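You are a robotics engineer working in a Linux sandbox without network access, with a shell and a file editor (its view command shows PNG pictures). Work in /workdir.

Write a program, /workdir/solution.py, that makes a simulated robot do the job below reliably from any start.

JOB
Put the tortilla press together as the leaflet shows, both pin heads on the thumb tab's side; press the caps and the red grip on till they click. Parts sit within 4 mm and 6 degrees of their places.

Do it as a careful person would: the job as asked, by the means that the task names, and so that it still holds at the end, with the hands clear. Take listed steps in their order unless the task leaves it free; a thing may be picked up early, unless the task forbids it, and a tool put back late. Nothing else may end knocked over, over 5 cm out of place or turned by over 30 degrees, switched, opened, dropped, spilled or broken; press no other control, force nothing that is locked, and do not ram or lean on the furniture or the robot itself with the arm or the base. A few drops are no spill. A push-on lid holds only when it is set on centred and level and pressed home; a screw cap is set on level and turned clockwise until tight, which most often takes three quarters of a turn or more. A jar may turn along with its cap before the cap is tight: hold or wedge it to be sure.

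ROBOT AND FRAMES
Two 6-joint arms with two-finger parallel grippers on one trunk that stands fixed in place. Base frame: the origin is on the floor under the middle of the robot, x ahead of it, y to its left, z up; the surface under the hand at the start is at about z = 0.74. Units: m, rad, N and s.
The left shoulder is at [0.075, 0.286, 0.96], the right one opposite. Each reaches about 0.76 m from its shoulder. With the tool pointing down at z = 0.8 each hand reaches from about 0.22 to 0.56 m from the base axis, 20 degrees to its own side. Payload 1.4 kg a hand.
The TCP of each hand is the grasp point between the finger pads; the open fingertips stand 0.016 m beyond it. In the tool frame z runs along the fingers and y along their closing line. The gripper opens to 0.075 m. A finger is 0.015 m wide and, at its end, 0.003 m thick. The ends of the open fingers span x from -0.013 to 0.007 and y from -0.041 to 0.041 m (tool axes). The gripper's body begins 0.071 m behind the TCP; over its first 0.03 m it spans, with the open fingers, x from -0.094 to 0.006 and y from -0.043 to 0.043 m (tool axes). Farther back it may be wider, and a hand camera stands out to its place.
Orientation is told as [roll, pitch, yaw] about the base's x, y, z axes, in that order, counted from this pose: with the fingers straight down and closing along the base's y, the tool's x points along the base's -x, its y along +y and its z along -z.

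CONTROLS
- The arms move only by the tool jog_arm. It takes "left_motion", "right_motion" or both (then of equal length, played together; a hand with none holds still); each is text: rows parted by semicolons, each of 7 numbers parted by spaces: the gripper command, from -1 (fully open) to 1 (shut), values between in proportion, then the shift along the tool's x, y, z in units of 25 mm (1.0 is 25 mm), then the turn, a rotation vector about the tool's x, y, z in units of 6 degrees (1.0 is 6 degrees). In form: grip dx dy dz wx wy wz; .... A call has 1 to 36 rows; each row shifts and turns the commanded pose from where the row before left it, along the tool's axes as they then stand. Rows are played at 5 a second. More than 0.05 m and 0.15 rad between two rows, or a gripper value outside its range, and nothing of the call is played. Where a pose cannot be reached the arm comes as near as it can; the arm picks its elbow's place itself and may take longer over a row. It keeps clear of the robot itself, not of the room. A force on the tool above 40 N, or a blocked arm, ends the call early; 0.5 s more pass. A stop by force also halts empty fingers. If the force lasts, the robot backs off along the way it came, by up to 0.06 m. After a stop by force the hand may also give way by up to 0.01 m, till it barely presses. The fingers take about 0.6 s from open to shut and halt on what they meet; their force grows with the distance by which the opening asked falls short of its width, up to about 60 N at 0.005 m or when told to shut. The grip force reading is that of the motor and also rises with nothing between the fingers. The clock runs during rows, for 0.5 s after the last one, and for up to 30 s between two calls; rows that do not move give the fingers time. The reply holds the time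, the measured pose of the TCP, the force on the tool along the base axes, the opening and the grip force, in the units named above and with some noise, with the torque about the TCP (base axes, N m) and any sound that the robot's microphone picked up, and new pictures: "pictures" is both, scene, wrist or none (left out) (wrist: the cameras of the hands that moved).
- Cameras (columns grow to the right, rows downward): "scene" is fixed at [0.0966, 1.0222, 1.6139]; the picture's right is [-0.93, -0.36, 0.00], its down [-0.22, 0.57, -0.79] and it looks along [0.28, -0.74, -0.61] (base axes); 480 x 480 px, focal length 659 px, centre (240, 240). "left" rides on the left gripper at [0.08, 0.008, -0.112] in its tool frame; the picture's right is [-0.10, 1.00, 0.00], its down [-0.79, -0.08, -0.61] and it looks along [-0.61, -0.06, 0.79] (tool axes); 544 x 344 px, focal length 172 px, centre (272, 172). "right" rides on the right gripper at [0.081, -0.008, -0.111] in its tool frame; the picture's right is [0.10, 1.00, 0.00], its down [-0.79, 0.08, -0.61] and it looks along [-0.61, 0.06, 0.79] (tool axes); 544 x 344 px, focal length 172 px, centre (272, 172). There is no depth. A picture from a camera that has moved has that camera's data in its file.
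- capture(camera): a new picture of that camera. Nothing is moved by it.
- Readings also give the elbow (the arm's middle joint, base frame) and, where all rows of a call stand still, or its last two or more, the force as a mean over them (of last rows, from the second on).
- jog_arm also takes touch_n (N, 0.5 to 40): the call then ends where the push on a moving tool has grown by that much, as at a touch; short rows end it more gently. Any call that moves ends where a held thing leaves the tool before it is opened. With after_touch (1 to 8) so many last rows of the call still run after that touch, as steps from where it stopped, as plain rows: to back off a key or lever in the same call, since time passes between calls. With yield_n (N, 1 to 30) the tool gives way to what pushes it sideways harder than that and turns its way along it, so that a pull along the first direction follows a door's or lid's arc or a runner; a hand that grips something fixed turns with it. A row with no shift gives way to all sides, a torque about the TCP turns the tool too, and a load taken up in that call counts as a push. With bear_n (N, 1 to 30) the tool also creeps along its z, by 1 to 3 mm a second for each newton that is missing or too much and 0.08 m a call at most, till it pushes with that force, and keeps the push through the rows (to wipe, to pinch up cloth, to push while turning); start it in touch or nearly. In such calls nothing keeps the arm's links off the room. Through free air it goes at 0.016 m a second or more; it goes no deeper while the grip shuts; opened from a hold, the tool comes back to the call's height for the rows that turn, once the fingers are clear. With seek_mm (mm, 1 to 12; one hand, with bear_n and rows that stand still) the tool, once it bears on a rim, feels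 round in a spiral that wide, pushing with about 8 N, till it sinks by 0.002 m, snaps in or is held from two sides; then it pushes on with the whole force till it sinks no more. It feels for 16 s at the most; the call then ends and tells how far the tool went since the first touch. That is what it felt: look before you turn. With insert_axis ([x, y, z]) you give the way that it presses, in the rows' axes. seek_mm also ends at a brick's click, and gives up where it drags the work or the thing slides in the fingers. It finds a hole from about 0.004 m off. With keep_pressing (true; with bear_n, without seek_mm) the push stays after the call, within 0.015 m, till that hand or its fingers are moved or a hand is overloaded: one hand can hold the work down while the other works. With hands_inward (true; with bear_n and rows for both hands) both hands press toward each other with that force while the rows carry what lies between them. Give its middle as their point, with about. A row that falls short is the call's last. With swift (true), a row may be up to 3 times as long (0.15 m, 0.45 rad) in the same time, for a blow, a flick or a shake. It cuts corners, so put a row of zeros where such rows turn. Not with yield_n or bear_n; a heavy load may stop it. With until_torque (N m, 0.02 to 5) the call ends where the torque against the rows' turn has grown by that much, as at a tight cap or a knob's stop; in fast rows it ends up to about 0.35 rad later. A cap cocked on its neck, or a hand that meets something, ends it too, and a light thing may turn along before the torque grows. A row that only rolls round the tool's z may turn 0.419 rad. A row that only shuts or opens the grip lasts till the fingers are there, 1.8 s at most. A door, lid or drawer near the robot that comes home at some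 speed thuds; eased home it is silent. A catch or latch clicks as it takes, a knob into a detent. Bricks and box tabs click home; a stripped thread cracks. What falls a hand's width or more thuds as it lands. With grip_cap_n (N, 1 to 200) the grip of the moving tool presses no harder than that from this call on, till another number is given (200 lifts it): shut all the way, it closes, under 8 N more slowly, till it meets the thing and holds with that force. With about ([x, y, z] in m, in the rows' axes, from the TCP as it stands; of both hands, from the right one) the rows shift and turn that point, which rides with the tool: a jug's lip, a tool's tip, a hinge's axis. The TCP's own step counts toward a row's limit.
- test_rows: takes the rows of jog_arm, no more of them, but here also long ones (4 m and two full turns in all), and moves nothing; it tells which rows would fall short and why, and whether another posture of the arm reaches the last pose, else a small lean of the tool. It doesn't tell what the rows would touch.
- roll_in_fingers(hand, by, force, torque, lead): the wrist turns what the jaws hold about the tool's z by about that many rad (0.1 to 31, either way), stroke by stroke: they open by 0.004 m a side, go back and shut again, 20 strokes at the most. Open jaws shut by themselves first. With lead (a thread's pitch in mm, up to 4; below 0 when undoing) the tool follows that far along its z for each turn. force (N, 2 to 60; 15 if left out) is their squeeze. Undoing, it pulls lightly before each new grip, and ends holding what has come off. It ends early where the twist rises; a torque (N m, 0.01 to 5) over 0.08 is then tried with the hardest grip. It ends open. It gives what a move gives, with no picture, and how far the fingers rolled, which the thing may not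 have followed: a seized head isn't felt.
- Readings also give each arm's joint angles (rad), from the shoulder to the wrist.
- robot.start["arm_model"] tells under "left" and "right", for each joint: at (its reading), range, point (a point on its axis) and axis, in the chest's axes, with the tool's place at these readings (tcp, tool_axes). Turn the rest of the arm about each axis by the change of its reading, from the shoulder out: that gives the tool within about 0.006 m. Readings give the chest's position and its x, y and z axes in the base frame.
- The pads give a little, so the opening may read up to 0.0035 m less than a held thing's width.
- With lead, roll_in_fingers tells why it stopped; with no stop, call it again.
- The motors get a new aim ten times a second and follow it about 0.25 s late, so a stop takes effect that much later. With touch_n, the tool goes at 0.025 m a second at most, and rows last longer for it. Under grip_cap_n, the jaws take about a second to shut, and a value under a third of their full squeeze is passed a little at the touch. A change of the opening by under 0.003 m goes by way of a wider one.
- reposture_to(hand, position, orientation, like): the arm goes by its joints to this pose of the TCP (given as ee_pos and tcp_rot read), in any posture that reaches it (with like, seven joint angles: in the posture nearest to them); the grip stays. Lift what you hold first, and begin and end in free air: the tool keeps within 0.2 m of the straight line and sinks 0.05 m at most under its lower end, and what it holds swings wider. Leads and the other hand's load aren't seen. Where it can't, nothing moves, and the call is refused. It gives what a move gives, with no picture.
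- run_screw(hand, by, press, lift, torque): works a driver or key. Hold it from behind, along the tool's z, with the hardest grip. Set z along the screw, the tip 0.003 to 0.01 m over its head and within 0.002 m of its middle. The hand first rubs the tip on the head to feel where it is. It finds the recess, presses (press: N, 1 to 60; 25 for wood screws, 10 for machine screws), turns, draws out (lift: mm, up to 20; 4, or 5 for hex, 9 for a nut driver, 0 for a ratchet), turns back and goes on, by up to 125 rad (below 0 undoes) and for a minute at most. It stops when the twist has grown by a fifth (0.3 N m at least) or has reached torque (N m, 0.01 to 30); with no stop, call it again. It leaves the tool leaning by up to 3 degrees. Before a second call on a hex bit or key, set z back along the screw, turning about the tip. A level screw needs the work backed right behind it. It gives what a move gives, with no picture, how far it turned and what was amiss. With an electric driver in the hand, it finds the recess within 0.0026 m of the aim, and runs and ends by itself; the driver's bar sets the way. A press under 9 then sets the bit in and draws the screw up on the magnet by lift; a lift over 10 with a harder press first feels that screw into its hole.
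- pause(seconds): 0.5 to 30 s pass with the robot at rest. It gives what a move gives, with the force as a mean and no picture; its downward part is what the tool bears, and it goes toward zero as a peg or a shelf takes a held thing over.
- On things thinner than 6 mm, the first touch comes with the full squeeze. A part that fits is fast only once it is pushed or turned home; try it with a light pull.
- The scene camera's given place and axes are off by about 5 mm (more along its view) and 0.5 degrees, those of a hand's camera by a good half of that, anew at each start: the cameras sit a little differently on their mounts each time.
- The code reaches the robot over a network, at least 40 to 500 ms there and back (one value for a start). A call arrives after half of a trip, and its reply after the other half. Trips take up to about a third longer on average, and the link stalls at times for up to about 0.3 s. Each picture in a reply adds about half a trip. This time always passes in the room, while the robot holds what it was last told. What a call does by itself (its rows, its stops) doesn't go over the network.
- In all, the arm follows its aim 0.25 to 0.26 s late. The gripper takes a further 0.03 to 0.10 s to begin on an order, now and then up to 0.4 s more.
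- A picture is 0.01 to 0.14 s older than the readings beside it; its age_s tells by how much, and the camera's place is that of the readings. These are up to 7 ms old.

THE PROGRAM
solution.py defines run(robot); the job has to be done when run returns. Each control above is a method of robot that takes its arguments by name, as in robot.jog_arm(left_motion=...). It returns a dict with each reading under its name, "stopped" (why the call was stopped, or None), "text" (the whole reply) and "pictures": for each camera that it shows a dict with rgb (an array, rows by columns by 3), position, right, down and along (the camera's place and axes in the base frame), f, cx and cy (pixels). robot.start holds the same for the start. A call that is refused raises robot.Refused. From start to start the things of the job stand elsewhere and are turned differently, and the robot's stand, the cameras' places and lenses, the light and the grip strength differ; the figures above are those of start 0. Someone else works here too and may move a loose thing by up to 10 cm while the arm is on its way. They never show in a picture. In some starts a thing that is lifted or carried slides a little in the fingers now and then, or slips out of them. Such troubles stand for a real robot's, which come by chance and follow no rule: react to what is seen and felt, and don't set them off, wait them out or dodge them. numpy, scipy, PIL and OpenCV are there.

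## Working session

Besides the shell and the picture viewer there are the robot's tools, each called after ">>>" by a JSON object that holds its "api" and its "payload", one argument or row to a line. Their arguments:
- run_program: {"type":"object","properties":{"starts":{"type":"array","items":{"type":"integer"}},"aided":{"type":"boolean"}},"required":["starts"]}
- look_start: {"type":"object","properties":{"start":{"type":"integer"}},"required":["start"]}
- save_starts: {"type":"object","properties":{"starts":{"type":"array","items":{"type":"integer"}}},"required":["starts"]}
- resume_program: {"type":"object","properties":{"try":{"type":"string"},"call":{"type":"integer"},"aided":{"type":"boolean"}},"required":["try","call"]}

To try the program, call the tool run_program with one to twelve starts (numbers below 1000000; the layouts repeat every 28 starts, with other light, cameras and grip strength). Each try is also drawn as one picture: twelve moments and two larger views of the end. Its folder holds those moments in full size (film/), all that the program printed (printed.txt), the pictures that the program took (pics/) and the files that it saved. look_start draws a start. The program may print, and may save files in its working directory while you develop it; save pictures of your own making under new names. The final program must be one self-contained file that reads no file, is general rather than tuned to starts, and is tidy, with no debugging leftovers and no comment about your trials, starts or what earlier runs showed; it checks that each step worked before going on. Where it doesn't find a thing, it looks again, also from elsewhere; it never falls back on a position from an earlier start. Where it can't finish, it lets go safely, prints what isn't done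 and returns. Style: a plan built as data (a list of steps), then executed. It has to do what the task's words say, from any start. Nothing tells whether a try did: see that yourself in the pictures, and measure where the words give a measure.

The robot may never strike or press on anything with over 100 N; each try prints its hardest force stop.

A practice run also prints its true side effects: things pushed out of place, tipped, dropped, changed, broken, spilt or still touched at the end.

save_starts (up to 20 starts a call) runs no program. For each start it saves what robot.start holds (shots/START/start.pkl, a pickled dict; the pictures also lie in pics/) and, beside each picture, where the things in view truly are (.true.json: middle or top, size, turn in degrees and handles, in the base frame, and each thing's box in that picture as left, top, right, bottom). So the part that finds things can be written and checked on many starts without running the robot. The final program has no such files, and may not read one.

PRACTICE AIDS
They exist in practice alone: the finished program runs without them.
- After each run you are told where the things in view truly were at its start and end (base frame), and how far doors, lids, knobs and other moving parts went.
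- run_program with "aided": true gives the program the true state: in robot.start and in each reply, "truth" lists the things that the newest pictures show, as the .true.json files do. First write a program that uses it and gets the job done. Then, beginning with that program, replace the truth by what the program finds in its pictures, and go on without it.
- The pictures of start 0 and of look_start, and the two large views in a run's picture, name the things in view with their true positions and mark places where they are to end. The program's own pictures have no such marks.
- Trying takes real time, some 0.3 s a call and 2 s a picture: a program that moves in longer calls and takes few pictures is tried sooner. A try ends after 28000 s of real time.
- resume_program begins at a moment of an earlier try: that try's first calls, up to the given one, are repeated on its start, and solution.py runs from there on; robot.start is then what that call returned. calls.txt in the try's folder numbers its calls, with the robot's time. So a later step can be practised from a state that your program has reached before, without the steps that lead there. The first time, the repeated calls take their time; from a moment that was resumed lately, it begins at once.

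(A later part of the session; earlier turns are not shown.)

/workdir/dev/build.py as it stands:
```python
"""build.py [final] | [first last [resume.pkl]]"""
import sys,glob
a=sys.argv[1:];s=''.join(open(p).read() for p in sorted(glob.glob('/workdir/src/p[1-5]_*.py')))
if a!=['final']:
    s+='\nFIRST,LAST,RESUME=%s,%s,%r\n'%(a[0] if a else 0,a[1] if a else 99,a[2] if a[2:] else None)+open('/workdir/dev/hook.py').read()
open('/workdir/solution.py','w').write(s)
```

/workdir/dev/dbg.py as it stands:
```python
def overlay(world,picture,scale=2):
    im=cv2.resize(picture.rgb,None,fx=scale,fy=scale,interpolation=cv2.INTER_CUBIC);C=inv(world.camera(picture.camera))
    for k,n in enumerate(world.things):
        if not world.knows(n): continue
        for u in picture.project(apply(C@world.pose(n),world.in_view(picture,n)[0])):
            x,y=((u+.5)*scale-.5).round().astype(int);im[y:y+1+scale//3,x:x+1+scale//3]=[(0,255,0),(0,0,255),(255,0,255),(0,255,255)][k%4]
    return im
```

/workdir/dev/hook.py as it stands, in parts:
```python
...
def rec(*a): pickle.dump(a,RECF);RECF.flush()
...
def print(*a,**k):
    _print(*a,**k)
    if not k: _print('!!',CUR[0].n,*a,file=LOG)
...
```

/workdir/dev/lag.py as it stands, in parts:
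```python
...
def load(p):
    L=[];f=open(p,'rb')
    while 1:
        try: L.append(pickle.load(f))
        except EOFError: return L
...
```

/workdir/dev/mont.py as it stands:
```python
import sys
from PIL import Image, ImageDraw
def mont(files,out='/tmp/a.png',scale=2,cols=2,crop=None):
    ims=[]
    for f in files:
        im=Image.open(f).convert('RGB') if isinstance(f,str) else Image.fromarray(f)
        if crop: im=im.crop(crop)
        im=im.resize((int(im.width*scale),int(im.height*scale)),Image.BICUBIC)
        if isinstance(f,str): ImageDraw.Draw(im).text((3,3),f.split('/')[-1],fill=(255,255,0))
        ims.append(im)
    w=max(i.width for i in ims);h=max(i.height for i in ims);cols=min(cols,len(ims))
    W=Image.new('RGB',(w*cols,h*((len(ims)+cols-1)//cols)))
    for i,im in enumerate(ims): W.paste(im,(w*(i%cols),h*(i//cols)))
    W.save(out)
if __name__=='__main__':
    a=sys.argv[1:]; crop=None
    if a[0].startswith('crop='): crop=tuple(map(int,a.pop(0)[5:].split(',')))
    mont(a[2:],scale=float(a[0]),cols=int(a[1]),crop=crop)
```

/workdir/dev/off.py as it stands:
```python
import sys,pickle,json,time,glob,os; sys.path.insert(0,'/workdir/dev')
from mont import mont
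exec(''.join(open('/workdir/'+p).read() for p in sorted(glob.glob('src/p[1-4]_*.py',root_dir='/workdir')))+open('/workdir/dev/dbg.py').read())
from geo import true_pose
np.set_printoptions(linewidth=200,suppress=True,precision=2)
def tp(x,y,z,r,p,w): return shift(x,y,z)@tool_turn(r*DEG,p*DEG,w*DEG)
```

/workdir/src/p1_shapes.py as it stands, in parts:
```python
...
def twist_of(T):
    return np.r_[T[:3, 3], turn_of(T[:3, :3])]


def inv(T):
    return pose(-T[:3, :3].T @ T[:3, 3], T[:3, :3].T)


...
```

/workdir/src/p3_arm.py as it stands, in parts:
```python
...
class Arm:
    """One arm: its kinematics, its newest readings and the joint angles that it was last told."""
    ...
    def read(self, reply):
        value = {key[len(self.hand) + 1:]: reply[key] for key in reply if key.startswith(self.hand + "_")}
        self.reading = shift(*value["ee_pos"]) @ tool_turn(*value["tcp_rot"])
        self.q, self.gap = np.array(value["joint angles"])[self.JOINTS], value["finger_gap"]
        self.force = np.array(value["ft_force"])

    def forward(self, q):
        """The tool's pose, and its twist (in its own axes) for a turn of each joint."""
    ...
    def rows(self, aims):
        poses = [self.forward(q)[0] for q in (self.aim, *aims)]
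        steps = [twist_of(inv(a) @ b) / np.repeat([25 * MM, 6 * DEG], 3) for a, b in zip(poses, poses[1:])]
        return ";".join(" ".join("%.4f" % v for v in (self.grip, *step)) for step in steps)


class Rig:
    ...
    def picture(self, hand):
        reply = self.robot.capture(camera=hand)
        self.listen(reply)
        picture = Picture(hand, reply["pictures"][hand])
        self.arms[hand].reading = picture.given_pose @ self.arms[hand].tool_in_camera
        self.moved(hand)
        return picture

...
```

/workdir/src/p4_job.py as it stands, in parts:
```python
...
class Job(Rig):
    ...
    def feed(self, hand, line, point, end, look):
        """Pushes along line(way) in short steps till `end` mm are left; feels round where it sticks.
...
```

View /tmp/a.png

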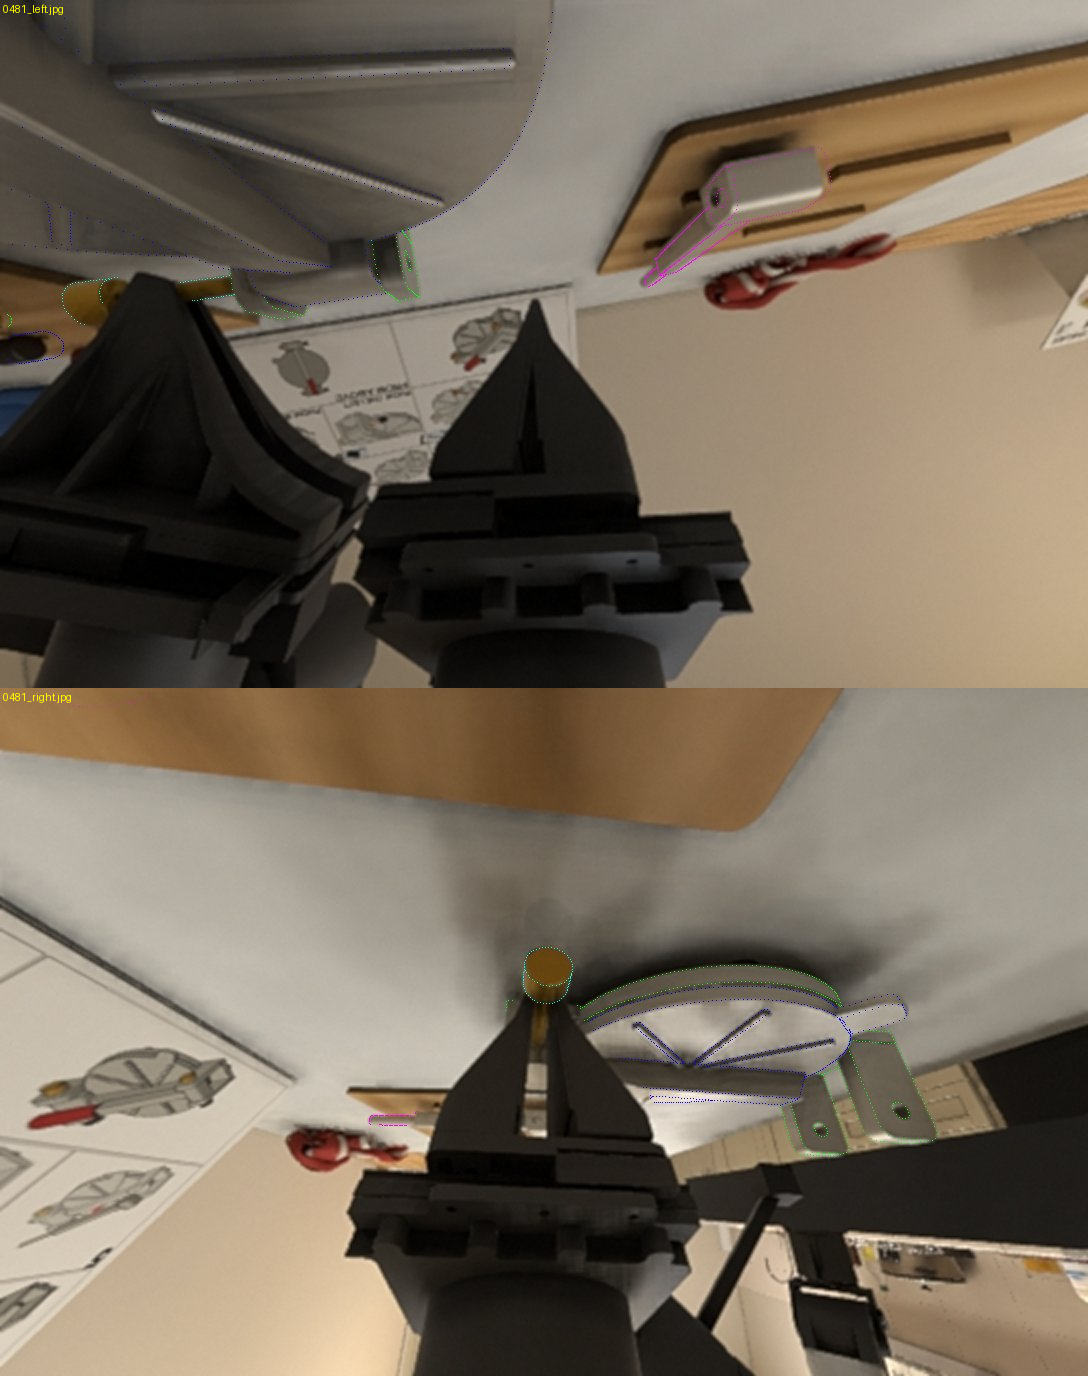

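```bash
cd /workdir; cat > dev/bl.py <<'E'
exec(open('/workdir/dev/off.py').read())
run=sys.argv[1];hand=sys.argv[2];n0,n1=int(sys.argv[3]),int(sys.argv[4])
st=pickle.load(open('shots/0/start.pkl','rb'));arm=Arm(st,hand)
f=open(f'runs/{run}/rec.pkl','rb');R=[]
while True:
    try:R.append(pickle.load(f))
    except EOFError:break
last=None;B0=None;rows=[]
for r in R:
    if r[0]=='play' and r[2]==hand: last=r
    if r[0]=='look' and n0<=r[1]<=n1 and hand in r[2] and last is not None:
        P=r[3]
        if B0 is None: B0=P['base']
        T=B0@inv(P['base'])@P[hand]
        q=last[6];Tr,J=arm.forward(q)
        e=np.linalg.solve(J,twist_of(inv(last[7])@T))
        rows.append((r[1],q,last[5][-1]-q,e))
m=np.median([r[3] for r in rows],0);q0=np.median([r[1] for r in rows],0)
np.set_printoptions(precision=1,formatter={'float':lambda v:'%6.1f'%v})
for n,q,lag,e in rows: print(n,'q',(q-q0)*1000,'lag',lag*1000,'err',(e-m)*1000)
E
OMP_NUM_THREADS=1 python3 dev/bl.py 028_start0 left 60 110; OMP_NUM_THREADS=1 python3 dev/bl.py 028_start0 left 264 345;OMP_NUM_THREADS=1 python3 dev/bl.py 028_start0 right 379 500
```

```text
60 q [ -51.0 -171.0   71.0  -21.0 -117.0  -28.0] lag [   5.6    1.3   -3.4  -26.7   13.5   13.7] err [  -4.3   -8.4    9.6  -11.8   -5.1   -6.1]
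63 q [ -47.0 -146.0  113.0  -75.0 -112.0  -18.0] lag [   9.2    2.2  -10.7  -23.5   14.9   12.6] err [  -4.6   -7.8    7.9  -11.2   -4.6   -7.8]
67 q [ -42.0 -143.0  112.0  -75.0 -112.0  -18.0] lag [   2.9  -31.7  -34.6   -8.5   -2.4   -0.1] err [   0.0   -9.4   16.6  -19.5    0.8   -5.3]
70 q [   2.0   23.0  -53.0   40.0    0.0   14.0] lag [   9.2   -1.3  -32.0   14.8   26.7   12.1] err [  -3.3    0.2   -7.5    2.7   -0.8   -1.6]
75 q [   7.0    7.0  -26.0   40.0   19.0    9.0] lag [   2.3  -56.9   -1.1    3.4    2.7  -13.5] err [  -4.0    0.1    0.0   -5.1   -3.2   -1.5]
84 q [   5.0    0.0  -26.0   42.0   15.0    5.0] lag [   1.6   -8.9  -26.8   13.2   24.7    9.4] err [  -1.4    1.4   -6.7    3.1   -1.0    1.3]
89 q [   2.0    2.0  -19.0   33.0   10.0    7.0] lag [   1.4   -2.9   -1.3   -6.4    4.0   -6.4] err [   0.6    4.9  -12.3   10.8   -0.7    5.0]
92 q [   2.0    6.0   -2.0    7.0   12.0    0.0] lag [  -0.5    2.3   -5.2   -4.7   25.5   -7.5] err [   3.4    3.4  -12.2   11.3    2.1    5.0]
95 q [   0.0   16.0    0.0    0.0    9.0    2.0] lag [  -2.5    2.4   -4.6  -10.9    3.3    0.2] err [   3.4    0.0   -5.7    3.7    2.7    1.3]
98 q [   7.0   40.0  -33.0   13.0    9.0   17.0] lag [   7.3    1.2  -33.8   12.1    1.9    7.7] err [  -4.6    4.2  -14.1   15.4    0.0    2.8]
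101 q [ -40.0  -68.0  199.0 -241.0 -101.0  -31.0] lag [  -3.4  -52.7   -2.7  -18.0  -13.8   -6.9] err [   2.6   -0.9    2.0    0.0    4.0    3.4]
107 q [ -51.0  -70.0  197.0 -242.0 -122.0  -30.0] lag [   3.9  -60.9  -26.4  -34.4    9.2   12.5] err [   2.9   -5.1   10.3   -8.3    1.2    0.0]
110 q [ -49.0  -68.0  192.0 -242.0 -114.0  -23.0] lag [   3.5  -34.2  -35.0  -16.1    7.2   10.2] err [   1.7   -7.7   12.9  -14.3    0.3   -1.8]
264 q [  -7.0 -100.0  -51.0   58.0  -15.0    0.0] lag [  -0.3   -7.4   11.1  -37.5  -13.0   10.0] err [  -0.2  -11.0   15.5  -15.3   -1.5  -11.2]
267 q [  -1.0  -91.0    0.0    0.0  -12.0    2.0] lag [   4.5    0.4    1.6  -28.7   11.7   13.2] err [   1.4  -12.4   16.5  -16.9    0.1   -6.5]
271 q [  -7.0  -84.0    0.0    0.0   -8.0    0.0] lag [   3.5  -31.0  -24.8  -10.1   11.9   -1.7] err [   3.6  -11.8   19.2  -18.3   -2.6   -3.2]
274 q [  39.0   85.0 -155.0  108.0  105.0   42.0] lag [  11.6   -4.9  -28.0   13.4   28.8    8.8] err [  -3.8   -4.4    2.4   -4.8   -4.4   -3.2]
279 q [  48.0   66.0 -143.0  117.0  124.0   32.0] lag [   5.5  -61.2    9.1    5.0   26.6  -14.4] err [  -1.3    0.9    0.0   -2.6   -2.6    0.0]
293 q [  46.0   61.0 -133.0  114.0  121.0   32.0] lag [   0.3  -15.8  -19.1    6.9    8.1   -2.6] err [   0.0    3.4   -7.9    7.2   -0.8    2.2]
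297 q [  46.0   59.0 -133.0  112.0  119.0   26.0] lag [   1.3  -44.2    3.0  -16.8    0.4  -10.2] err [   1.6    2.0   -2.8    4.2    0.0    5.0]
300 q [  44.0   64.0 -131.0   86.0  114.0   26.0] lag [  -2.8   -5.7   12.4  -14.7    2.0  -10.7] err [   4.5    0.0   -4.4    6.2    3.3    2.5]
303 q [  42.0   69.0 -103.0   63.0  116.0   30.0] lag [  -3.5   -0.7    2.1   -6.9   22.3    6.3] err [   5.3    0.9   -5.4    6.3    2.7    1.6]
306 q [  49.0  103.0 -145.0   84.0  121.0   42.0] lag [   5.9   -7.1  -26.1   16.3   19.2    5.9] err [  -1.3    1.5   -6.5    4.4    0.4   -1.3]
309 q [   2.0   -9.0   78.0 -150.0    6.0    0.0] lag [  -6.5  -57.9    7.9  -16.5  -20.3  -13.4] err [   3.9   -8.6   17.8  -15.9    1.8   -2.5]
316 q [  -7.0  -13.0   87.0 -166.0  -10.0   -3.0] lag [   2.1  -55.6  -22.7  -28.4    3.9    8.3] err [   1.7   -8.7   18.5  -15.9   -1.9   -3.0]
319 q [  -5.0  -13.0   84.0 -164.0   -7.0   -1.0] lag [   2.3  -29.5  -29.7  -12.5    4.4    8.3] err [  -3.3   -5.8   10.4   -4.0   -5.6   -1.6]
330 q [  -3.0    0.0   91.0 -188.0   -5.0   -5.0] lag [   3.2  -50.9  -22.8  -12.5   -7.5    0.7] err [  -6.2   -3.2    8.0    0.0   -5.7    1.8]
339 q [   0.0   -2.0   87.0 -183.0   -1.0   -8.0] lag [  14.5  -52.4   -5.8  -41.8  -28.6  -14.4] err [  -6.6    2.4   -1.1   12.0    2.3    4.8]
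342 q [   0.0    0.0   96.0 -195.0   -3.0  -10.0] lag [  14.7  -26.1    7.2  -65.9  -34.4  -16.2] err [  -4.2    2.7   -4.3   16.7   11.5   12.7]
345 q [  -1.0    1.0   96.0 -194.0    0.0  -10.0] lag [   1.0   -1.0    0.0   -1.0   -3.0    0.0] err [   0.0    3.3   -8.6   18.8   11.9   12.3]
379 q [ -53.5  -95.0   58.0   44.0   -8.0  -42.5] lag [  -1.3   17.9    3.5   -6.5    7.6    6.3] err [   1.2    8.8  -15.8   10.8  -13.0  -14.3]
382 q [ -58.5  -50.0   70.0   -5.0   11.0  -37.5] lag [  -7.9   19.4    4.7   -8.7   10.3    7.8] err [   4.0    2.9   -8.5    6.1   -9.9   -9.4]
388 q [ -60.5  -43.0   67.0   -5.0    6.0  -42.5] lag [  -0.6  -13.1   10.9   -8.5  -15.7    4.2] err [   3.3    5.0  -10.0    7.7   -5.1   -8.2]
391 q [ -48.5  -31.0   55.0   -3.0    6.0  -31.5] lag [   6.8   19.9  -20.0    6.8  -16.6   10.8] err [  -0.5    5.3  -11.6    7.7   -7.2  -11.9]
405 q [ -35.5  -39.0   53.0   -3.0    4.0  -24.5] lag [   0.6   15.6    7.6   -4.7    5.3   10.6] err [   1.2    0.0   -5.4    6.1   -4.3   -6.4]
413 q [ -39.5  -31.0   46.0   -1.0   -1.0  -28.5] lag [  -3.0  -21.2  -13.8  -11.8   -1.8    6.9] err [   3.4    1.0   -3.9    4.6   -3.7   -5.4]
421 q [ -42.5  -31.0   39.0    4.0   -3.0  -30.5] lag [   0.6  -11.7  -13.6   -8.8    4.8  -11.4] err [   3.1    2.6   -7.2    7.1   -2.9   -5.7]
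429 q [ -42.5  -32.0   43.0    1.0   -3.0  -26.5] lag [   0.3   -8.2    6.2  -11.6   -6.5  -14.2] err [   3.2    1.7   -8.0    8.6   -1.0   -7.5]
433 q [ -30.5  -32.0   41.0  -12.0   -3.0  -26.5] lag [   2.8    5.6   -8.7  -12.4    3.2    7.3] err [  -0.1    1.2   -8.7    9.9   -0.9   -5.4]
437 q [ -23.5  -24.0   32.0   -5.0   -3.0  -14.5] lag [   6.1   19.2  -17.2    3.2  -14.6   12.1] err [  -0.8   -1.8   -3.3    3.3    0.1   -4.1]
441 q [ -23.5  -17.0   30.0  -17.0  -20.0  -14.5] lag [   6.0   17.2   -8.9  -10.2  -27.5   11.9] err [   0.1   -2.7   -2.8    4.7    2.0   -3.4]
445 q [ -13.5   -8.0   15.0  -10.0  -18.0   -5.5] lag [   8.6   14.1  -15.6    9.7  -29.0    5.5] err [  -0.7   -4.4    1.0    1.9    4.3   -1.2]
449 q [  -7.5   -4.0    8.0   -8.0  -18.0   -4.5] lag [  11.8   17.4  -18.7   14.3  -36.5  -10.5] err [  -1.9   -6.8    7.5   -5.3    1.9    2.9]
453 q [   7.5    4.0   -8.0   -6.0  -11.0    4.5] lag [  11.4   13.1  -18.5   26.7  -17.8    6.6] err [  -1.2   -4.2    3.7   -2.2    2.0    1.0]
457 q [  13.5    8.0  -22.0    8.0   -6.0   25.5] lag [  14.5  -17.4    6.0   -1.8  -38.9    3.9] err [  -1.5   -3.9    6.9   -5.7    2.1    2.9]
461 q [  20.5    8.0  -20.0   -6.0   -4.0   22.5] lag [  11.9  -21.0   12.1    3.5  -35.8   -0.2] err [  -0.8   -1.3    4.0   -3.6    1.8    2.6]
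465 q [  23.5   11.0  -27.0    2.0   -1.0   23.5] lag [  12.2   13.2  -18.7   26.5  -28.7   11.1] err [  -1.6   -1.9    3.9   -3.2    0.1   -0.1]
469 q [  23.5   13.0  -31.0    6.0    1.0   29.5] lag [   8.4   12.4  -21.4   32.4  -33.9   -8.3] err [  -0.8   -2.2    3.0   -3.1    1.0    1.9]
473 q [  25.5   11.0  -31.0    6.0    1.0   29.5] lag [  10.6  -16.3    5.2   28.6  -21.3    5.7] err [  -0.6    0.3   -0.3    0.3    1.4    0.6]
477 q [  23.5   11.0  -31.0    4.0    1.0   29.5] lag [   7.9  -16.8   11.5   13.5  -24.2    1.1] err [  -0.3    0.3    0.5   -0.5    0.4    0.1]
481 q [  23.5   13.0  -31.0    4.0    1.0   27.5] lag [   3.0    9.0    5.7   13.5  -30.3   -8.1] err [  -0.5   -0.9    0.9   -0.6   -1.3    0.5]
485 q [  23.5   13.0  -31.0    4.0    3.0   27.5] lag [   2.8    6.7   -9.1   28.5  -12.8   -7.6] err [   1.2   -1.0    1.4   -1.4    0.2    2.5]
489 q [  23.5   11.0  -31.0    4.0    3.0   27.5] lag [   4.2  -24.6   18.3   26.3   -7.4   -2.5] err [   0.4    1.1   -0.4   -0.3   -0.4    2.3]
493 q [  25.5   10.0  -24.0   -5.0    3.0   29.5] lag [   3.9  -24.0   16.1   18.6   -0.5    4.0] err [   0.3    1.0    0.3   -0.5   -0.9    0.9]
497 q [  18.5   10.0  -31.0    9.0   10.0   27.5] lag [  -1.0  -18.8   20.7    3.4  -27.2  -11.5] err [   6.1   -0.0    1.8   -2.8   -0.1    2.3]
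499 q [  18.5   10.0  -31.0    9.0   10.0   27.5] lag [  -1.0  -18.8   20.7    3.4  -27.2  -11.5] err [   6.2   -0.0    1.7   -2.7    0.1    2.1]
```

```bash
cd /workdir
python3 dev/mont.py 1 1 runs/028_start0/ov/0345_left.jpg runs/028_start0/ov/0345_right.jpg
```

```text
(no output)
```

View /tmp/a.png

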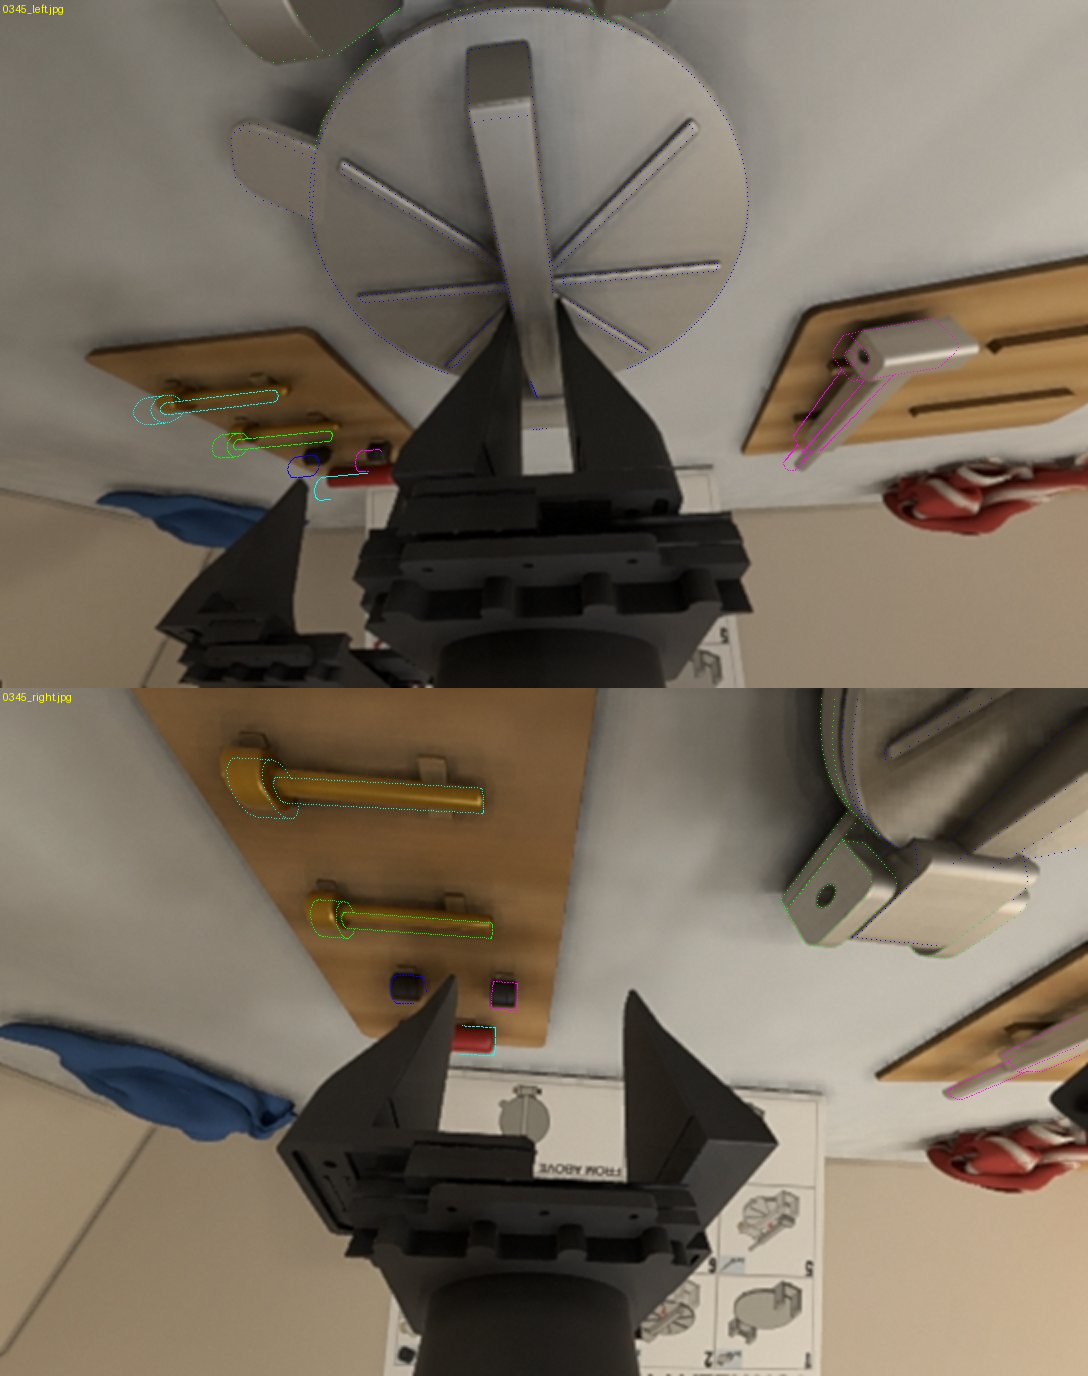

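```bash
cd /workdir; cat > dev/bl2.py <<'E'
exec(open('/workdir/dev/off.py').read())
run=sys.argv[1];hand=sys.argv[2];n0,n1=int(sys.argv[3]),int(sys.argv[4])
st=pickle.load(open('shots/0/start.pkl','rb'));arm=Arm(st,hand)
f=open(f'runs/{run}/rec.pkl','rb');R=[]
while True:
    try:R.append(pickle.load(f))
    except EOFError:break
def data(b):
    last=None;rows=[];s=np.zeros(6)
    for r in R:
        if r[0]=='play' and r[2]==hand: last=r;s=np.clip(s-(r[6]-r[4]),-b,b)
        if r[0]=='look' and n0<=r[1]<=n1 and hand in r[2] and last is not None:
            P=r[3];rows.append((r[1],last[6],last[5][-1]-last[6],s.copy(),last[7],P['base'],inv(P['base'])@P[hand]))
    return rows
W=np.array([1,1,1,.08,.08,.08])*1000
def cost(b,flex=np.zeros(6),show=False):
    rows=data(b);E=[]
    for a,c in zip(rows,rows[1:]):
        if np.abs(a[1]-c[1]).max()>0.08 or np.abs(a[1]-c[1]).max()==0: continue
        J=arm.forward(c[1])[1]
        e=[twist_of(inv(r[4])@a[5]@r[6])-J@(r[3]+flex*r[2]) for r in (a,c)]
        E.append((e[1]-e[0])*W)
    E=np.array(E)
    if show: print(len(E),np.sqrt((E**2).mean(0)))
    return np.sqrt(np.minimum((E**2).sum(1),9).mean())
b=np.zeros(6);fl=np.zeros(6);print(cost(b,show=True))
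for it in range(2):
  for j in range(6):
    cs=[]
    for v in range(0,7): b[j]=v*1e-3;cs.append(cost(b,fl))
    b[j]=np.argmin(cs)*1e-3;print('play',j,np.array(cs))
for j in range(6):
    cs=[];vs=np.arange(-.3,.11,.05)
    for v in vs: fl[j]=v;cs.append(cost(b,fl))
    fl[j]=vs[np.argmin(cs)];print('flex',j,np.array(cs))
print(b*1000,fl,cost(b,fl,True))
E
OMP_NUM_THREADS=1 python3 dev/bl2.py 028_start0 right 379 919; OMP_NUM_THREADS=1 python3 dev/bl2.py 028_start0 left 13 345
```

```text
106 [0.58 0.46 0.53 0.15 0.11 0.18]
0.94656156351058
play 0 [0.95 0.88 0.89 0.87 0.91 0.95 0.97]
play 1 [0.87 0.86 0.89 0.98 1.1  1.14 1.15]
play 2 [0.86 1.   1.22 1.42 1.52 1.57 1.62]
play 3 [0.86 0.91 1.02 1.19 1.3  1.37 1.43]
play 4 [0.86 0.85 0.87 0.89 0.91 0.93 0.96]
play 5 [0.85 0.85 0.85 0.85 0.86 0.87 0.88]
play 0 [0.97 0.89 0.88 0.85 0.88 0.92 0.93]
play 1 [0.86 0.85 0.88 0.97 1.09 1.14 1.15]
play 2 [0.85 0.98 1.2  1.41 1.51 1.57 1.61]
play 3 [0.85 0.9  1.02 1.19 1.3  1.37 1.44]
play 4 [0.86 0.85 0.87 0.88 0.9  0.93 0.95]
play 5 [0.85 0.85 0.85 0.85 0.86 0.87 0.88]
flex 0 [1.02 0.97 0.93 0.9  0.87 0.85 0.85 0.86 0.87]
flex 1 [2.28 2.2  2.08 1.8  1.39 1.04 0.85 0.94 1.25]
flex 2 [2.04 1.87 1.61 1.31 1.05 0.88 0.85 0.98 1.22]
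flex 3 [1.38 1.26 1.13 1.02 0.93 0.87 0.85 0.87 0.94]
flex 4 [1.12 1.03 0.97 0.91 0.87 0.85 0.85 0.87 0.91]
flex 5 [0.91 0.89 0.88 0.87 0.86 0.85 0.85 0.85 0.85]
106 [0.56 0.37 0.44 0.14 0.12 0.2 ]
[3. 1. 0. 0. 1. 2.] [-0.   -0.   -0.   -0.   -0.    0.05] 0.8494139457414327
49 [0.81 0.81 0.66 0.31 0.23 0.25]
1.3780172112306666
play 0 [1.38 1.28 1.18 1.19 1.21 1.22 1.23]
play 1 [1.18 1.08 1.17 1.32 1.45 1.57 1.64]
play 2 [1.08 1.18 1.35 1.52 1.59 1.61 1.62]
play 3 [1.08 1.11 1.16 1.25 1.33 1.39 1.44]
play 4 [1.08 1.05 1.05 1.06 1.07 1.1  1.12]
play 5 [1.05 1.05 1.05 1.06 1.07 1.08 1.08]
play 0 [1.29 1.16 1.05 1.06 1.09 1.11 1.12]
play 1 [1.15 1.05 1.13 1.29 1.44 1.56 1.64]
play 2 [1.05 1.15 1.32 1.51 1.58 1.6  1.62]
play 3 [1.05 1.07 1.12 1.21 1.3  1.38 1.43]
play 4 [1.08 1.05 1.05 1.06 1.07 1.1  1.12]
play 5 [1.05 1.05 1.05 1.06 1.07 1.08 1.08]
flex 0 [1.07 1.04 1.02 1.01 1.01 1.02 1.05 1.08 1.13]
flex 1 [2.27 2.19 2.06 1.81 1.41 1.08 1.01 1.26 1.64]
flex 2 [2.15 2.02 1.86 1.6  1.32 1.11 1.01 1.06 1.23]
flex 3 [1.63 1.49 1.32 1.17 1.06 1.   1.01 1.09 1.23]
flex 4 [1.27 1.19 1.12 1.06 1.02 1.   1.   1.01 1.05]
flex 5 [1.05 1.04 1.02 1.01 1.01 1.   1.   1.   1.  ]
49 [0.56 0.51 0.48 0.3  0.23 0.22]
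[2. 1. 0. 0. 2. 1.] [-0.15 -0.   -0.   -0.05 -0.   -0.  ] 0.9988559234126401
```

```bash
cd /workdir; python3 dev/build.py 0 2
```

```text
(no output)
```

>>> {"api": "run_program", "payload": {
  "starts": [1,2,3,4,5,6]
}}

```text
start 1: the program ran to its end; ended at 60 s after 36 calls; force stops 0; side effects: none; picture: runs/029_start1/film.png
truly, at the start (base frame, m): press base middle [0.503, 0.013, 0.775], turned -85.0 degrees; press lid middle [0.539, 0.321, 0.769], turned -87.0 degrees; press lever middle [0.536, 0.198, 0.767], turned -87.0 degrees; brass pin middle [0.45, -0.209, 0.757], turned -180.0 degrees; brass pin middle [0.505, -0.209, 0.757], turned -180.0 degrees; lever grip middle [0.612, -0.205, 0.759], turned -180.0 degrees; pin cap middle [0.559, -0.162, 0.757], turned 180.0 degrees; pin cap middle [0.559, -0.222, 0.757], turned 180.0 degrees; lid board middle [0.532, 0.283, 0.748], turned -87.0 degrees; pin board middle [0.525, -0.205, 0.746], turned -90.0 degrees
truly, at the end (base frame, m): press base middle [0.35, 0.0, 0.775], turned -89.0 degrees; press lid middle [0.539, 0.321, 0.769], turned -87.0 degrees; press lever middle [0.536, 0.198, 0.767], turned -87.0 degrees; brass pin middle [0.45, -0.209, 0.757], turned -180.0 degrees; brass pin middle [0.505, -0.209, 0.757], turned -180.0 degrees; lever grip middle [0.612, -0.205, 0.759], turned -180.0 degrees; pin cap middle [0.559, -0.162, 0.757], turned 180.0 degrees; pin cap middle [0.559, -0.222, 0.757], turned 180.0 degrees; pin board middle [0.525, -0.205, 0.746], turned -90.0 degrees; lid board middle [0.532, 0.283, 0.748], turned -87.0 degrees
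0 7 calls 26s (cpu 8, fits 0); 1 29 calls 93s (cpu 10, fits 1);

start 2: the program ran to its end; ended at 72 s after 46 calls; force stops 0; side effects: none; picture: runs/029_start2/film.png
truly, at the start (base frame, m): press base middle [0.509, 0.019, 0.775], turned -107.0 degrees; press lid middle [0.531, 0.329, 0.769], turned -89.0 degrees; press lever middle [0.523, 0.206, 0.767], turned -89.0 degrees; brass pin middle [0.45, -0.209, 0.757], turned -180.0 degrees; brass pin middle [0.505, -0.209, 0.757], turned -180.0 degrees; lever grip middle [0.612, -0.205, 0.759], turned -180.0 degrees; pin cap middle [0.559, -0.162, 0.757], turned 180.0 degrees; pin cap middle [0.559, -0.222, 0.757], turned 180.0 degrees; lid board middle [0.522, 0.291, 0.748], turned -89.0 degrees; pin board middle [0.525, -0.205, 0.746], turned -90.0 degrees
truly, at the end (base frame, m): press base middle [0.369, 0.005, 0.775], turned -87.0 degrees; press lid middle [0.531, 0.329, 0.769], turned -89.0 degrees; press lever middle [0.523, 0.206, 0.767], turned -89.0 degrees; brass pin middle [0.45, -0.209, 0.757], turned -180.0 degrees; brass pin middle [0.505, -0.209, 0.757], turned -180.0 degrees; lever grip middle [0.612, -0.205, 0.759], turned -180.0 degrees; pin cap middle [0.559, -0.162, 0.757], turned 180.0 degrees; pin cap middle [0.559, -0.222, 0.757], turned 180.0 degrees; pin board middle [0.525, -0.205, 0.746], turned -90.0 degrees; lid board middle [0.522, 0.291, 0.748], turned -89.0 degrees
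0 22 calls 49s (cpu 10, fits 0); 1 24 calls 101s (cpu 12, fits 1);

start 3: the program ran to its end; ended at 57 s after 35 calls; force stops 0; side effects: none; picture: runs/029_start3/film.png
truly, at the start (base frame, m): press base middle [0.543, 0.086, 0.775], turned -93.0 degrees; press lid middle [0.527, 0.447, 0.769], turned -84.0 degrees; press lever middle [0.53, 0.324, 0.767], turned -84.0 degrees; brass pin middle [0.45, -0.109, 0.757], turned -180.0 degrees; brass pin middle [0.505, -0.109, 0.757], turned -180.0 degrees; lever grip middle [0.612, -0.105, 0.759], turned -180.0 degrees; pin cap middle [0.559, -0.062, 0.757], turned 180.0 degrees; pin cap middle [0.559, -0.122, 0.757], turned 180.0 degrees; pin board middle [0.525, -0.105, 0.746], turned -90.0 degrees; lid board middle [0.522, 0.409, 0.748], turned -84.0 degrees
truly, at the end (base frame, m): press base middle [0.367, 0.059, 0.775], turned -88.0 degrees; press lid middle [0.527, 0.447, 0.769], turned -84.0 degrees; press lever middle [0.53, 0.324, 0.767], turned -84.0 degrees; brass pin middle [0.45, -0.109, 0.757], turned -180.0 degrees; brass pin middle [0.505, -0.109, 0.757], turned -180.0 degrees; lever grip middle [0.612, -0.105, 0.759], turned -180.0 degrees; pin cap middle [0.559, -0.062, 0.757], turned 180.0 degrees; pin cap middle [0.559, -0.122, 0.757], turned 180.0 degrees; pin board middle [0.525, -0.105, 0.746], turned -90.0 degrees
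0 7 calls 27s (cpu 8, fits 0); 1 28 calls 92s (cpu 10, fits 1);

start 4: the program ran to its end; ended at 57 s after 36 calls; force stops 0; side effects: none; picture: runs/029_start4/film.png
truly, at the start (base frame, m): press base middle [0.538, 0.056, 0.775], turned -78.0 degrees; press lid middle [0.549, 0.381, 0.769], turned -96.0 degrees; press lever middle [0.525, 0.261, 0.767], turned -96.0 degrees; brass pin middle [0.436, -0.165, 0.757], turned -178.0 degrees; brass pin middle [0.491, -0.163, 0.757], turned -178.0 degrees; lever grip middle [0.598, -0.155, 0.759], turned -178.0 degrees; pin cap middle [0.544, -0.114, 0.757], turned -178.0 degrees; pin cap middle [0.546, -0.174, 0.757], turned -178.0 degrees; pin board middle [0.511, -0.158, 0.746], turned -88.0 degrees; lid board middle [0.535, 0.345, 0.748], turned -96.0 degrees
truly, at the end (base frame, m): press base middle [0.38, 0.02, 0.775], turned -90.0 degrees; press lid middle [0.549, 0.381, 0.769], turned -96.0 degrees; press lever middle [0.525, 0.261, 0.767], turned -96.0 degrees; brass pin middle [0.436, -0.165, 0.757], turned -178.0 degrees; brass pin middle [0.491, -0.163, 0.757], turned -178.0 degrees; lever grip middle [0.598, -0.155, 0.759], turned -178.0 degrees; pin cap middle [0.544, -0.114, 0.757], turned -178.0 degrees; pin cap middle [0.546, -0.174, 0.757], turned -178.0 degrees; pin board middle [0.511, -0.158, 0.746], turned -88.0 degrees; lid board middle [0.535, 0.345, 0.748], turned -96.0 degrees
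0 7 calls 26s (cpu 8, fits 0); 1 29 calls 92s (cpu 10, fits 1);

start 5: the program ran to its end; ended at 49 s after 35 calls; force stops 0; side effects: none; picture: runs/029_start5/film.png
truly, at the start (base frame, m): press base middle [0.496, 0.085, 0.775], turned -97.0 degrees; press lid middle [0.542, 0.392, 0.769], turned -89.0 degrees; press lever middle [0.535, 0.27, 0.767], turned -89.0 degrees; brass pin middle [0.45, -0.161, 0.757], turned -178.0 degrees; brass pin middle [0.505, -0.159, 0.757], turned -178.0 degrees; lever grip middle [0.612, -0.152, 0.759], turned -179.0 degrees; pin cap middle [0.558, -0.111, 0.757], turned -179.0 degrees; pin cap middle [0.56, -0.171, 0.757], turned -179.0 degrees; lid board middle [0.534, 0.355, 0.748], turned -89.0 degrees
truly, at the end (base frame, m): press base middle [0.364, 0.046, 0.775], turned -88.0 degrees; press lid middle [0.542, 0.392, 0.769], turned -89.0 degrees; press lever middle [0.535, 0.27, 0.767], turned -89.0 degrees; brass pin middle [0.45, -0.161, 0.757], turned -178.0 degrees; brass pin middle [0.505, -0.159, 0.757], turned -178.0 degrees; lever grip middle [0.612, -0.152, 0.759], turned -179.0 degrees; pin cap middle [0.558, -0.111, 0.757], turned -179.0 degrees; pin cap middle [0.56, -0.171, 0.757], turned -179.0 degrees; pin board middle [0.525, -0.154, 0.746], turned -89.0 degrees; lid board middle [0.534, 0.355, 0.748], turned -89.0 degrees
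0 7 calls 20s (cpu 8, fits 0); 1 28 calls 74s (cpu 10, fits 1);

start 6: the program ran to its end; ended at 56 s after 36 calls; force stops 0; side effects: none; picture: runs/029_start6/film.png
truly, at the start (base frame, m): press base middle [0.504, 0.044, 0.775], turned -89.0 degrees; press lid middle [0.519, 0.339, 0.769], turned -82.0 degrees; press lever middle [0.527, 0.217, 0.767], turned -82.0 degrees; brass pin middle [0.45, -0.209, 0.757], turned -180.0 degrees; brass pin middle [0.505, -0.209, 0.757], turned -180.0 degrees; lever grip middle [0.612, -0.205, 0.759], turned -180.0 degrees; pin cap middle [0.559, -0.162, 0.757], turned 180.0 degrees; pin cap middle [0.559, -0.222, 0.757], turned 180.0 degrees; lid board middle [0.515, 0.301, 0.748], turned -82.0 degrees; pin board middle [0.525, -0.205, 0.746], turned -90.0 degrees
truly, at the end (base frame, m): press base middle [0.359, 0.009, 0.775], turned -88.0 degrees; press lid middle [0.519, 0.339, 0.769], turned -82.0 degrees; press lever middle [0.527, 0.217, 0.767], turned -82.0 degrees; brass pin middle [0.45, -0.209, 0.757], turned -180.0 degrees; brass pin middle [0.505, -0.209, 0.757], turned -180.0 degrees; lever grip middle [0.612, -0.205, 0.759], turned -180.0 degrees; pin cap middle [0.559, -0.162, 0.757], turned 180.0 degrees; pin cap middle [0.559, -0.222, 0.757], turned 180.0 degrees; pin board middle [0.525, -0.205, 0.746], turned -90.0 degrees; lid board middle [0.515, 0.301, 0.748], turned -82.0 degrees
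0 7 calls 27s (cpu 8, fits 0); 1 29 calls 91s (cpu 10, fits 1);
```

```bash
cd /workdir; sed 's/ \+/ /g' runs/029_start2/dev.txt | cut -c1-170 | head -48; echo; sed 's/ \+/ /g' runs/029_start4/dev.txt | cut -c1-170 | tail -32
```

```text
===== 0 find the parts
1 repo r p[ 454.2 -217.8 961.4] gap 75.2 F[-5.5, -0.1, -1.6]
2 jog_ r p[ 454.6 -216.9 961.2] gap 75.2 F[-5.3, -0.8, -1.9]
3 repo l p[454.5 221.3 961.2] gap 74.8 F[-4.2, 2.8, -2.4]
4 jog_ l p[456.4 221.9 962.9] gap 74.8 F[-7.0, 1.5, -3.0]
 5 find l10.7/2.8 base True [499. 19.8 740. ] [ -0. -0. -17.3] x6
 5 find l0.8/0.1 lid True [507.6 334.8 755.5] [-0. -0. 1.8] x11
 5 find l0.2/0.0 lever True [418.1 207.4 767. ] [-0. -0. 0.7] x16
 6 find r0.4/0.0 far pin True [ 435.7 -254.2 756.7] [-0. -0. -3.3] x22
 6 find r1.5/0.1 near pin True [ 489.3 -258.4 756.7] [-0. 0. -6.6] x27
 6 find r0.3/0.0 far cap True [ 551.5 -230.3 757. ] [0. 0. 6.2] x32
 6 find r0.0/0.0 near cap False [ 594.7 -327. 757. ] [ 0. 0. -30.] x37
 6 find r0.1/0.0 grip True [ 603.5 -240.4 759. ] [0. 0. 0.2] x42
> park right
7 jog_ r p[ 310.7 -436.7 932.9] gap 75.2 F[4.9, -1.4, 0.7]
8 repo r p[ 310.1 -436.5 931.7] gap 75.2 F[1.6, -0.3, 1.5]
9 jog_ r p[ 310.1 -436.5 931.6] gap 75.2 F[2.0, 0.6, 0.7]
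10 jog_ l p[467.9 215.7 958.6] gap 74.8 F[-5.7, 1.0, -2.6]
 11 find l0.0/0.0 near cap False [492.1 318.2 757. ] [ 0. 0. 12.] x48
> park left
12 jog_ l p[314.2 432.3 931.6] gap 74.8 F[4.5, 1.2, 1.5]
13 repo l p[312.7 434.3 931.1] gap 74.8 F[-1.4, -1.2, -1.3]
14 jog_ l p[312.2 434.1 931.1] gap 74.8 F[-2.0, -1.6, -1.1]
15 jog_ r p[ 470.2 -215.1 957.3] gap 75.2 F[-7.2, -1.5, -2.0]
 16 find r0.0/0.0 near cap False [610.7 5.5 757. ] [ 0. 0. 12.] x54
> park right
17 jog_ r p[ 310.6 -437.1 933.4] gap 75.2 F[4.1, -1.4, 1.7]
18 repo r p[ 310.8 -436.2 932.9] gap 75.2 F[-0.9, -0.1, 1.2]
19 jog_ r p[ 310.8 -436.2 932.8] gap 75.2 F[0.3, 0.3, 1.0]
20 jog_ l p[446.5 52.6 955.8] gap 74.8 F[-8.2, 5.7, -3.8]
 21 find l0.0/0.0 near cap True [ 548.6 -170.7 757. ] [ -0. -0. -12.7] x58
22 jog_ l p[446.6 52.5 955.9] gap 74.8 F[-7.7, 4.8, -3.3]
== saved 1 call 22
===== 1 draw the base within reach
> park right
> grasp base
23 jog_ l p[417.7 41.3 871.5] gap 74.8 F[1.3, -0.8, 1.2]
24 jog_ l p[418. 41.1 871.4] gap 74.8 F[2.3, -0.7, 1.6]
 25 look l1.6/0.2 base 0.66 [496.8 18.3 740.1] [ 0. 0. -17.1] x2
> steer left 2
26 jog_ l p[415.9 36.5 847.2] gap 74.8 F[-0.4, 0.0, 2.6]
 27 look l1.3/0.3 base 0.68 [496.7 18.4 740.1] [ 0. 0. -17.1] x1
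 trim 1 calls 6.4 -> 1.4 [-0.3 0.5 2.1]
 29 look l1.2/0.1 base 0.67 [496.7 18.4 740.1] [ 0. 0. -17.1] x1
 trim 1 calls 2.3 -> 1.0 [-0.1 -0.1 0.9]
 31 look l0.5/0.1 base 0.70 [496.7 18.4 740.1] [ 0. 0. -17.1] x1
< steer 0.8
> steer left 1.6

10 jog_ r p[ 308.7 -433.7 933.7] gap 74.9 F[0.4, 0.4, 0.2]
> grasp base
11 jog_ l p[442.1 17.1 887.7] gap 75.2 F[-0.5, 0.2, 2.2]
12 jog_ l p[442.4 17.1 887.5] gap 75.2 F[-0.1, 0.1, 2.6]
 13 look l4.1/1.0 base 0.80 [516.5 62.1 740. ] [-0. 0. 14.4] x1
> steer left 2
14 jog_ l p[439. 19.3 847.8] gap 75.2 F[-2.8, 2.4, 0.8]
 15 look l1.2/0.3 base 0.81 [516.5 62.1 740. ] [-0. 0. 14.4] x1
 trim 4 calls 3.0 -> 1.4 [ 1. -2.1 -1.2]
 20 look l2.8/0.2 base 0.82 [516.2 62.4 740. ] [-0. 0. 14.4] x1
< steer 1.8
> steer left 1.6
21 jog_ l p[443. 16.3 824.2] gap 75.2 F[0.5, -0.2, 2.3]
 22 look l2.5/0.2 base 0.85 [515.9 62.7 740. ] [-0. 0. 14.4] x1
 trim 1 calls 9.5 -> 1.3 [-0.5 -0.9 3.1]
 24 look l0.4/0.0 base 0.85 [515.8 62.7 740. ] [-0. 0. 14.5] x1
< steer 1.0
25 jog_ l p[439.9 18.1 815.9] gap 62.2 F[0.8, -0.5, 4.6]
26 jog_ l p[439.8 17.8 817.2] gap 62.2 F[-0.4, 0.7, 1.1]
 27 look l0.0/0.0 base 0.86 H[-76.5 0.4 87.9] [-179.8 -15.2 179.9] x1
28 jog_ l p[281.5 -4.9 818.5] gap 62.0 F[7.8, -3.2, -0.8]
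29 jog_ l p[270.1 -5.8 818. ] gap 62.0 F[8.2, -2.7, 0.2]
30 jog_ l p[267.5 -7.6 816.5] gap 62.0 F[3.9, 5.5, 1.5]
31 jog_ l p[267. -8.1 817.3] gap 62.1 F[6.0, -0.3, -0.4]
> release base 75
32 jog_ l p[271.4 -5.6 817.5] gap 62.1 F[0.8, 0.4, -1.1]
33 jog_ l p[271. -5.9 817.4] gap 74.8 F[0.9, 0.5, -0.1]
> withdraw left
34 jog_ l p[268.9 -3.8 887.6] gap 74.8 F[-0.2, 0.4, -2.5]
 35 look l3.4/0.4 base 0.80 [356.4 22.4 740. ] [-0. 0. 1.7] x1
36 jog_ l p[268.5 -3.3 887.6] gap 74.8 F[1.3, 0.6, -2.1]
== saved 2 call 36
```

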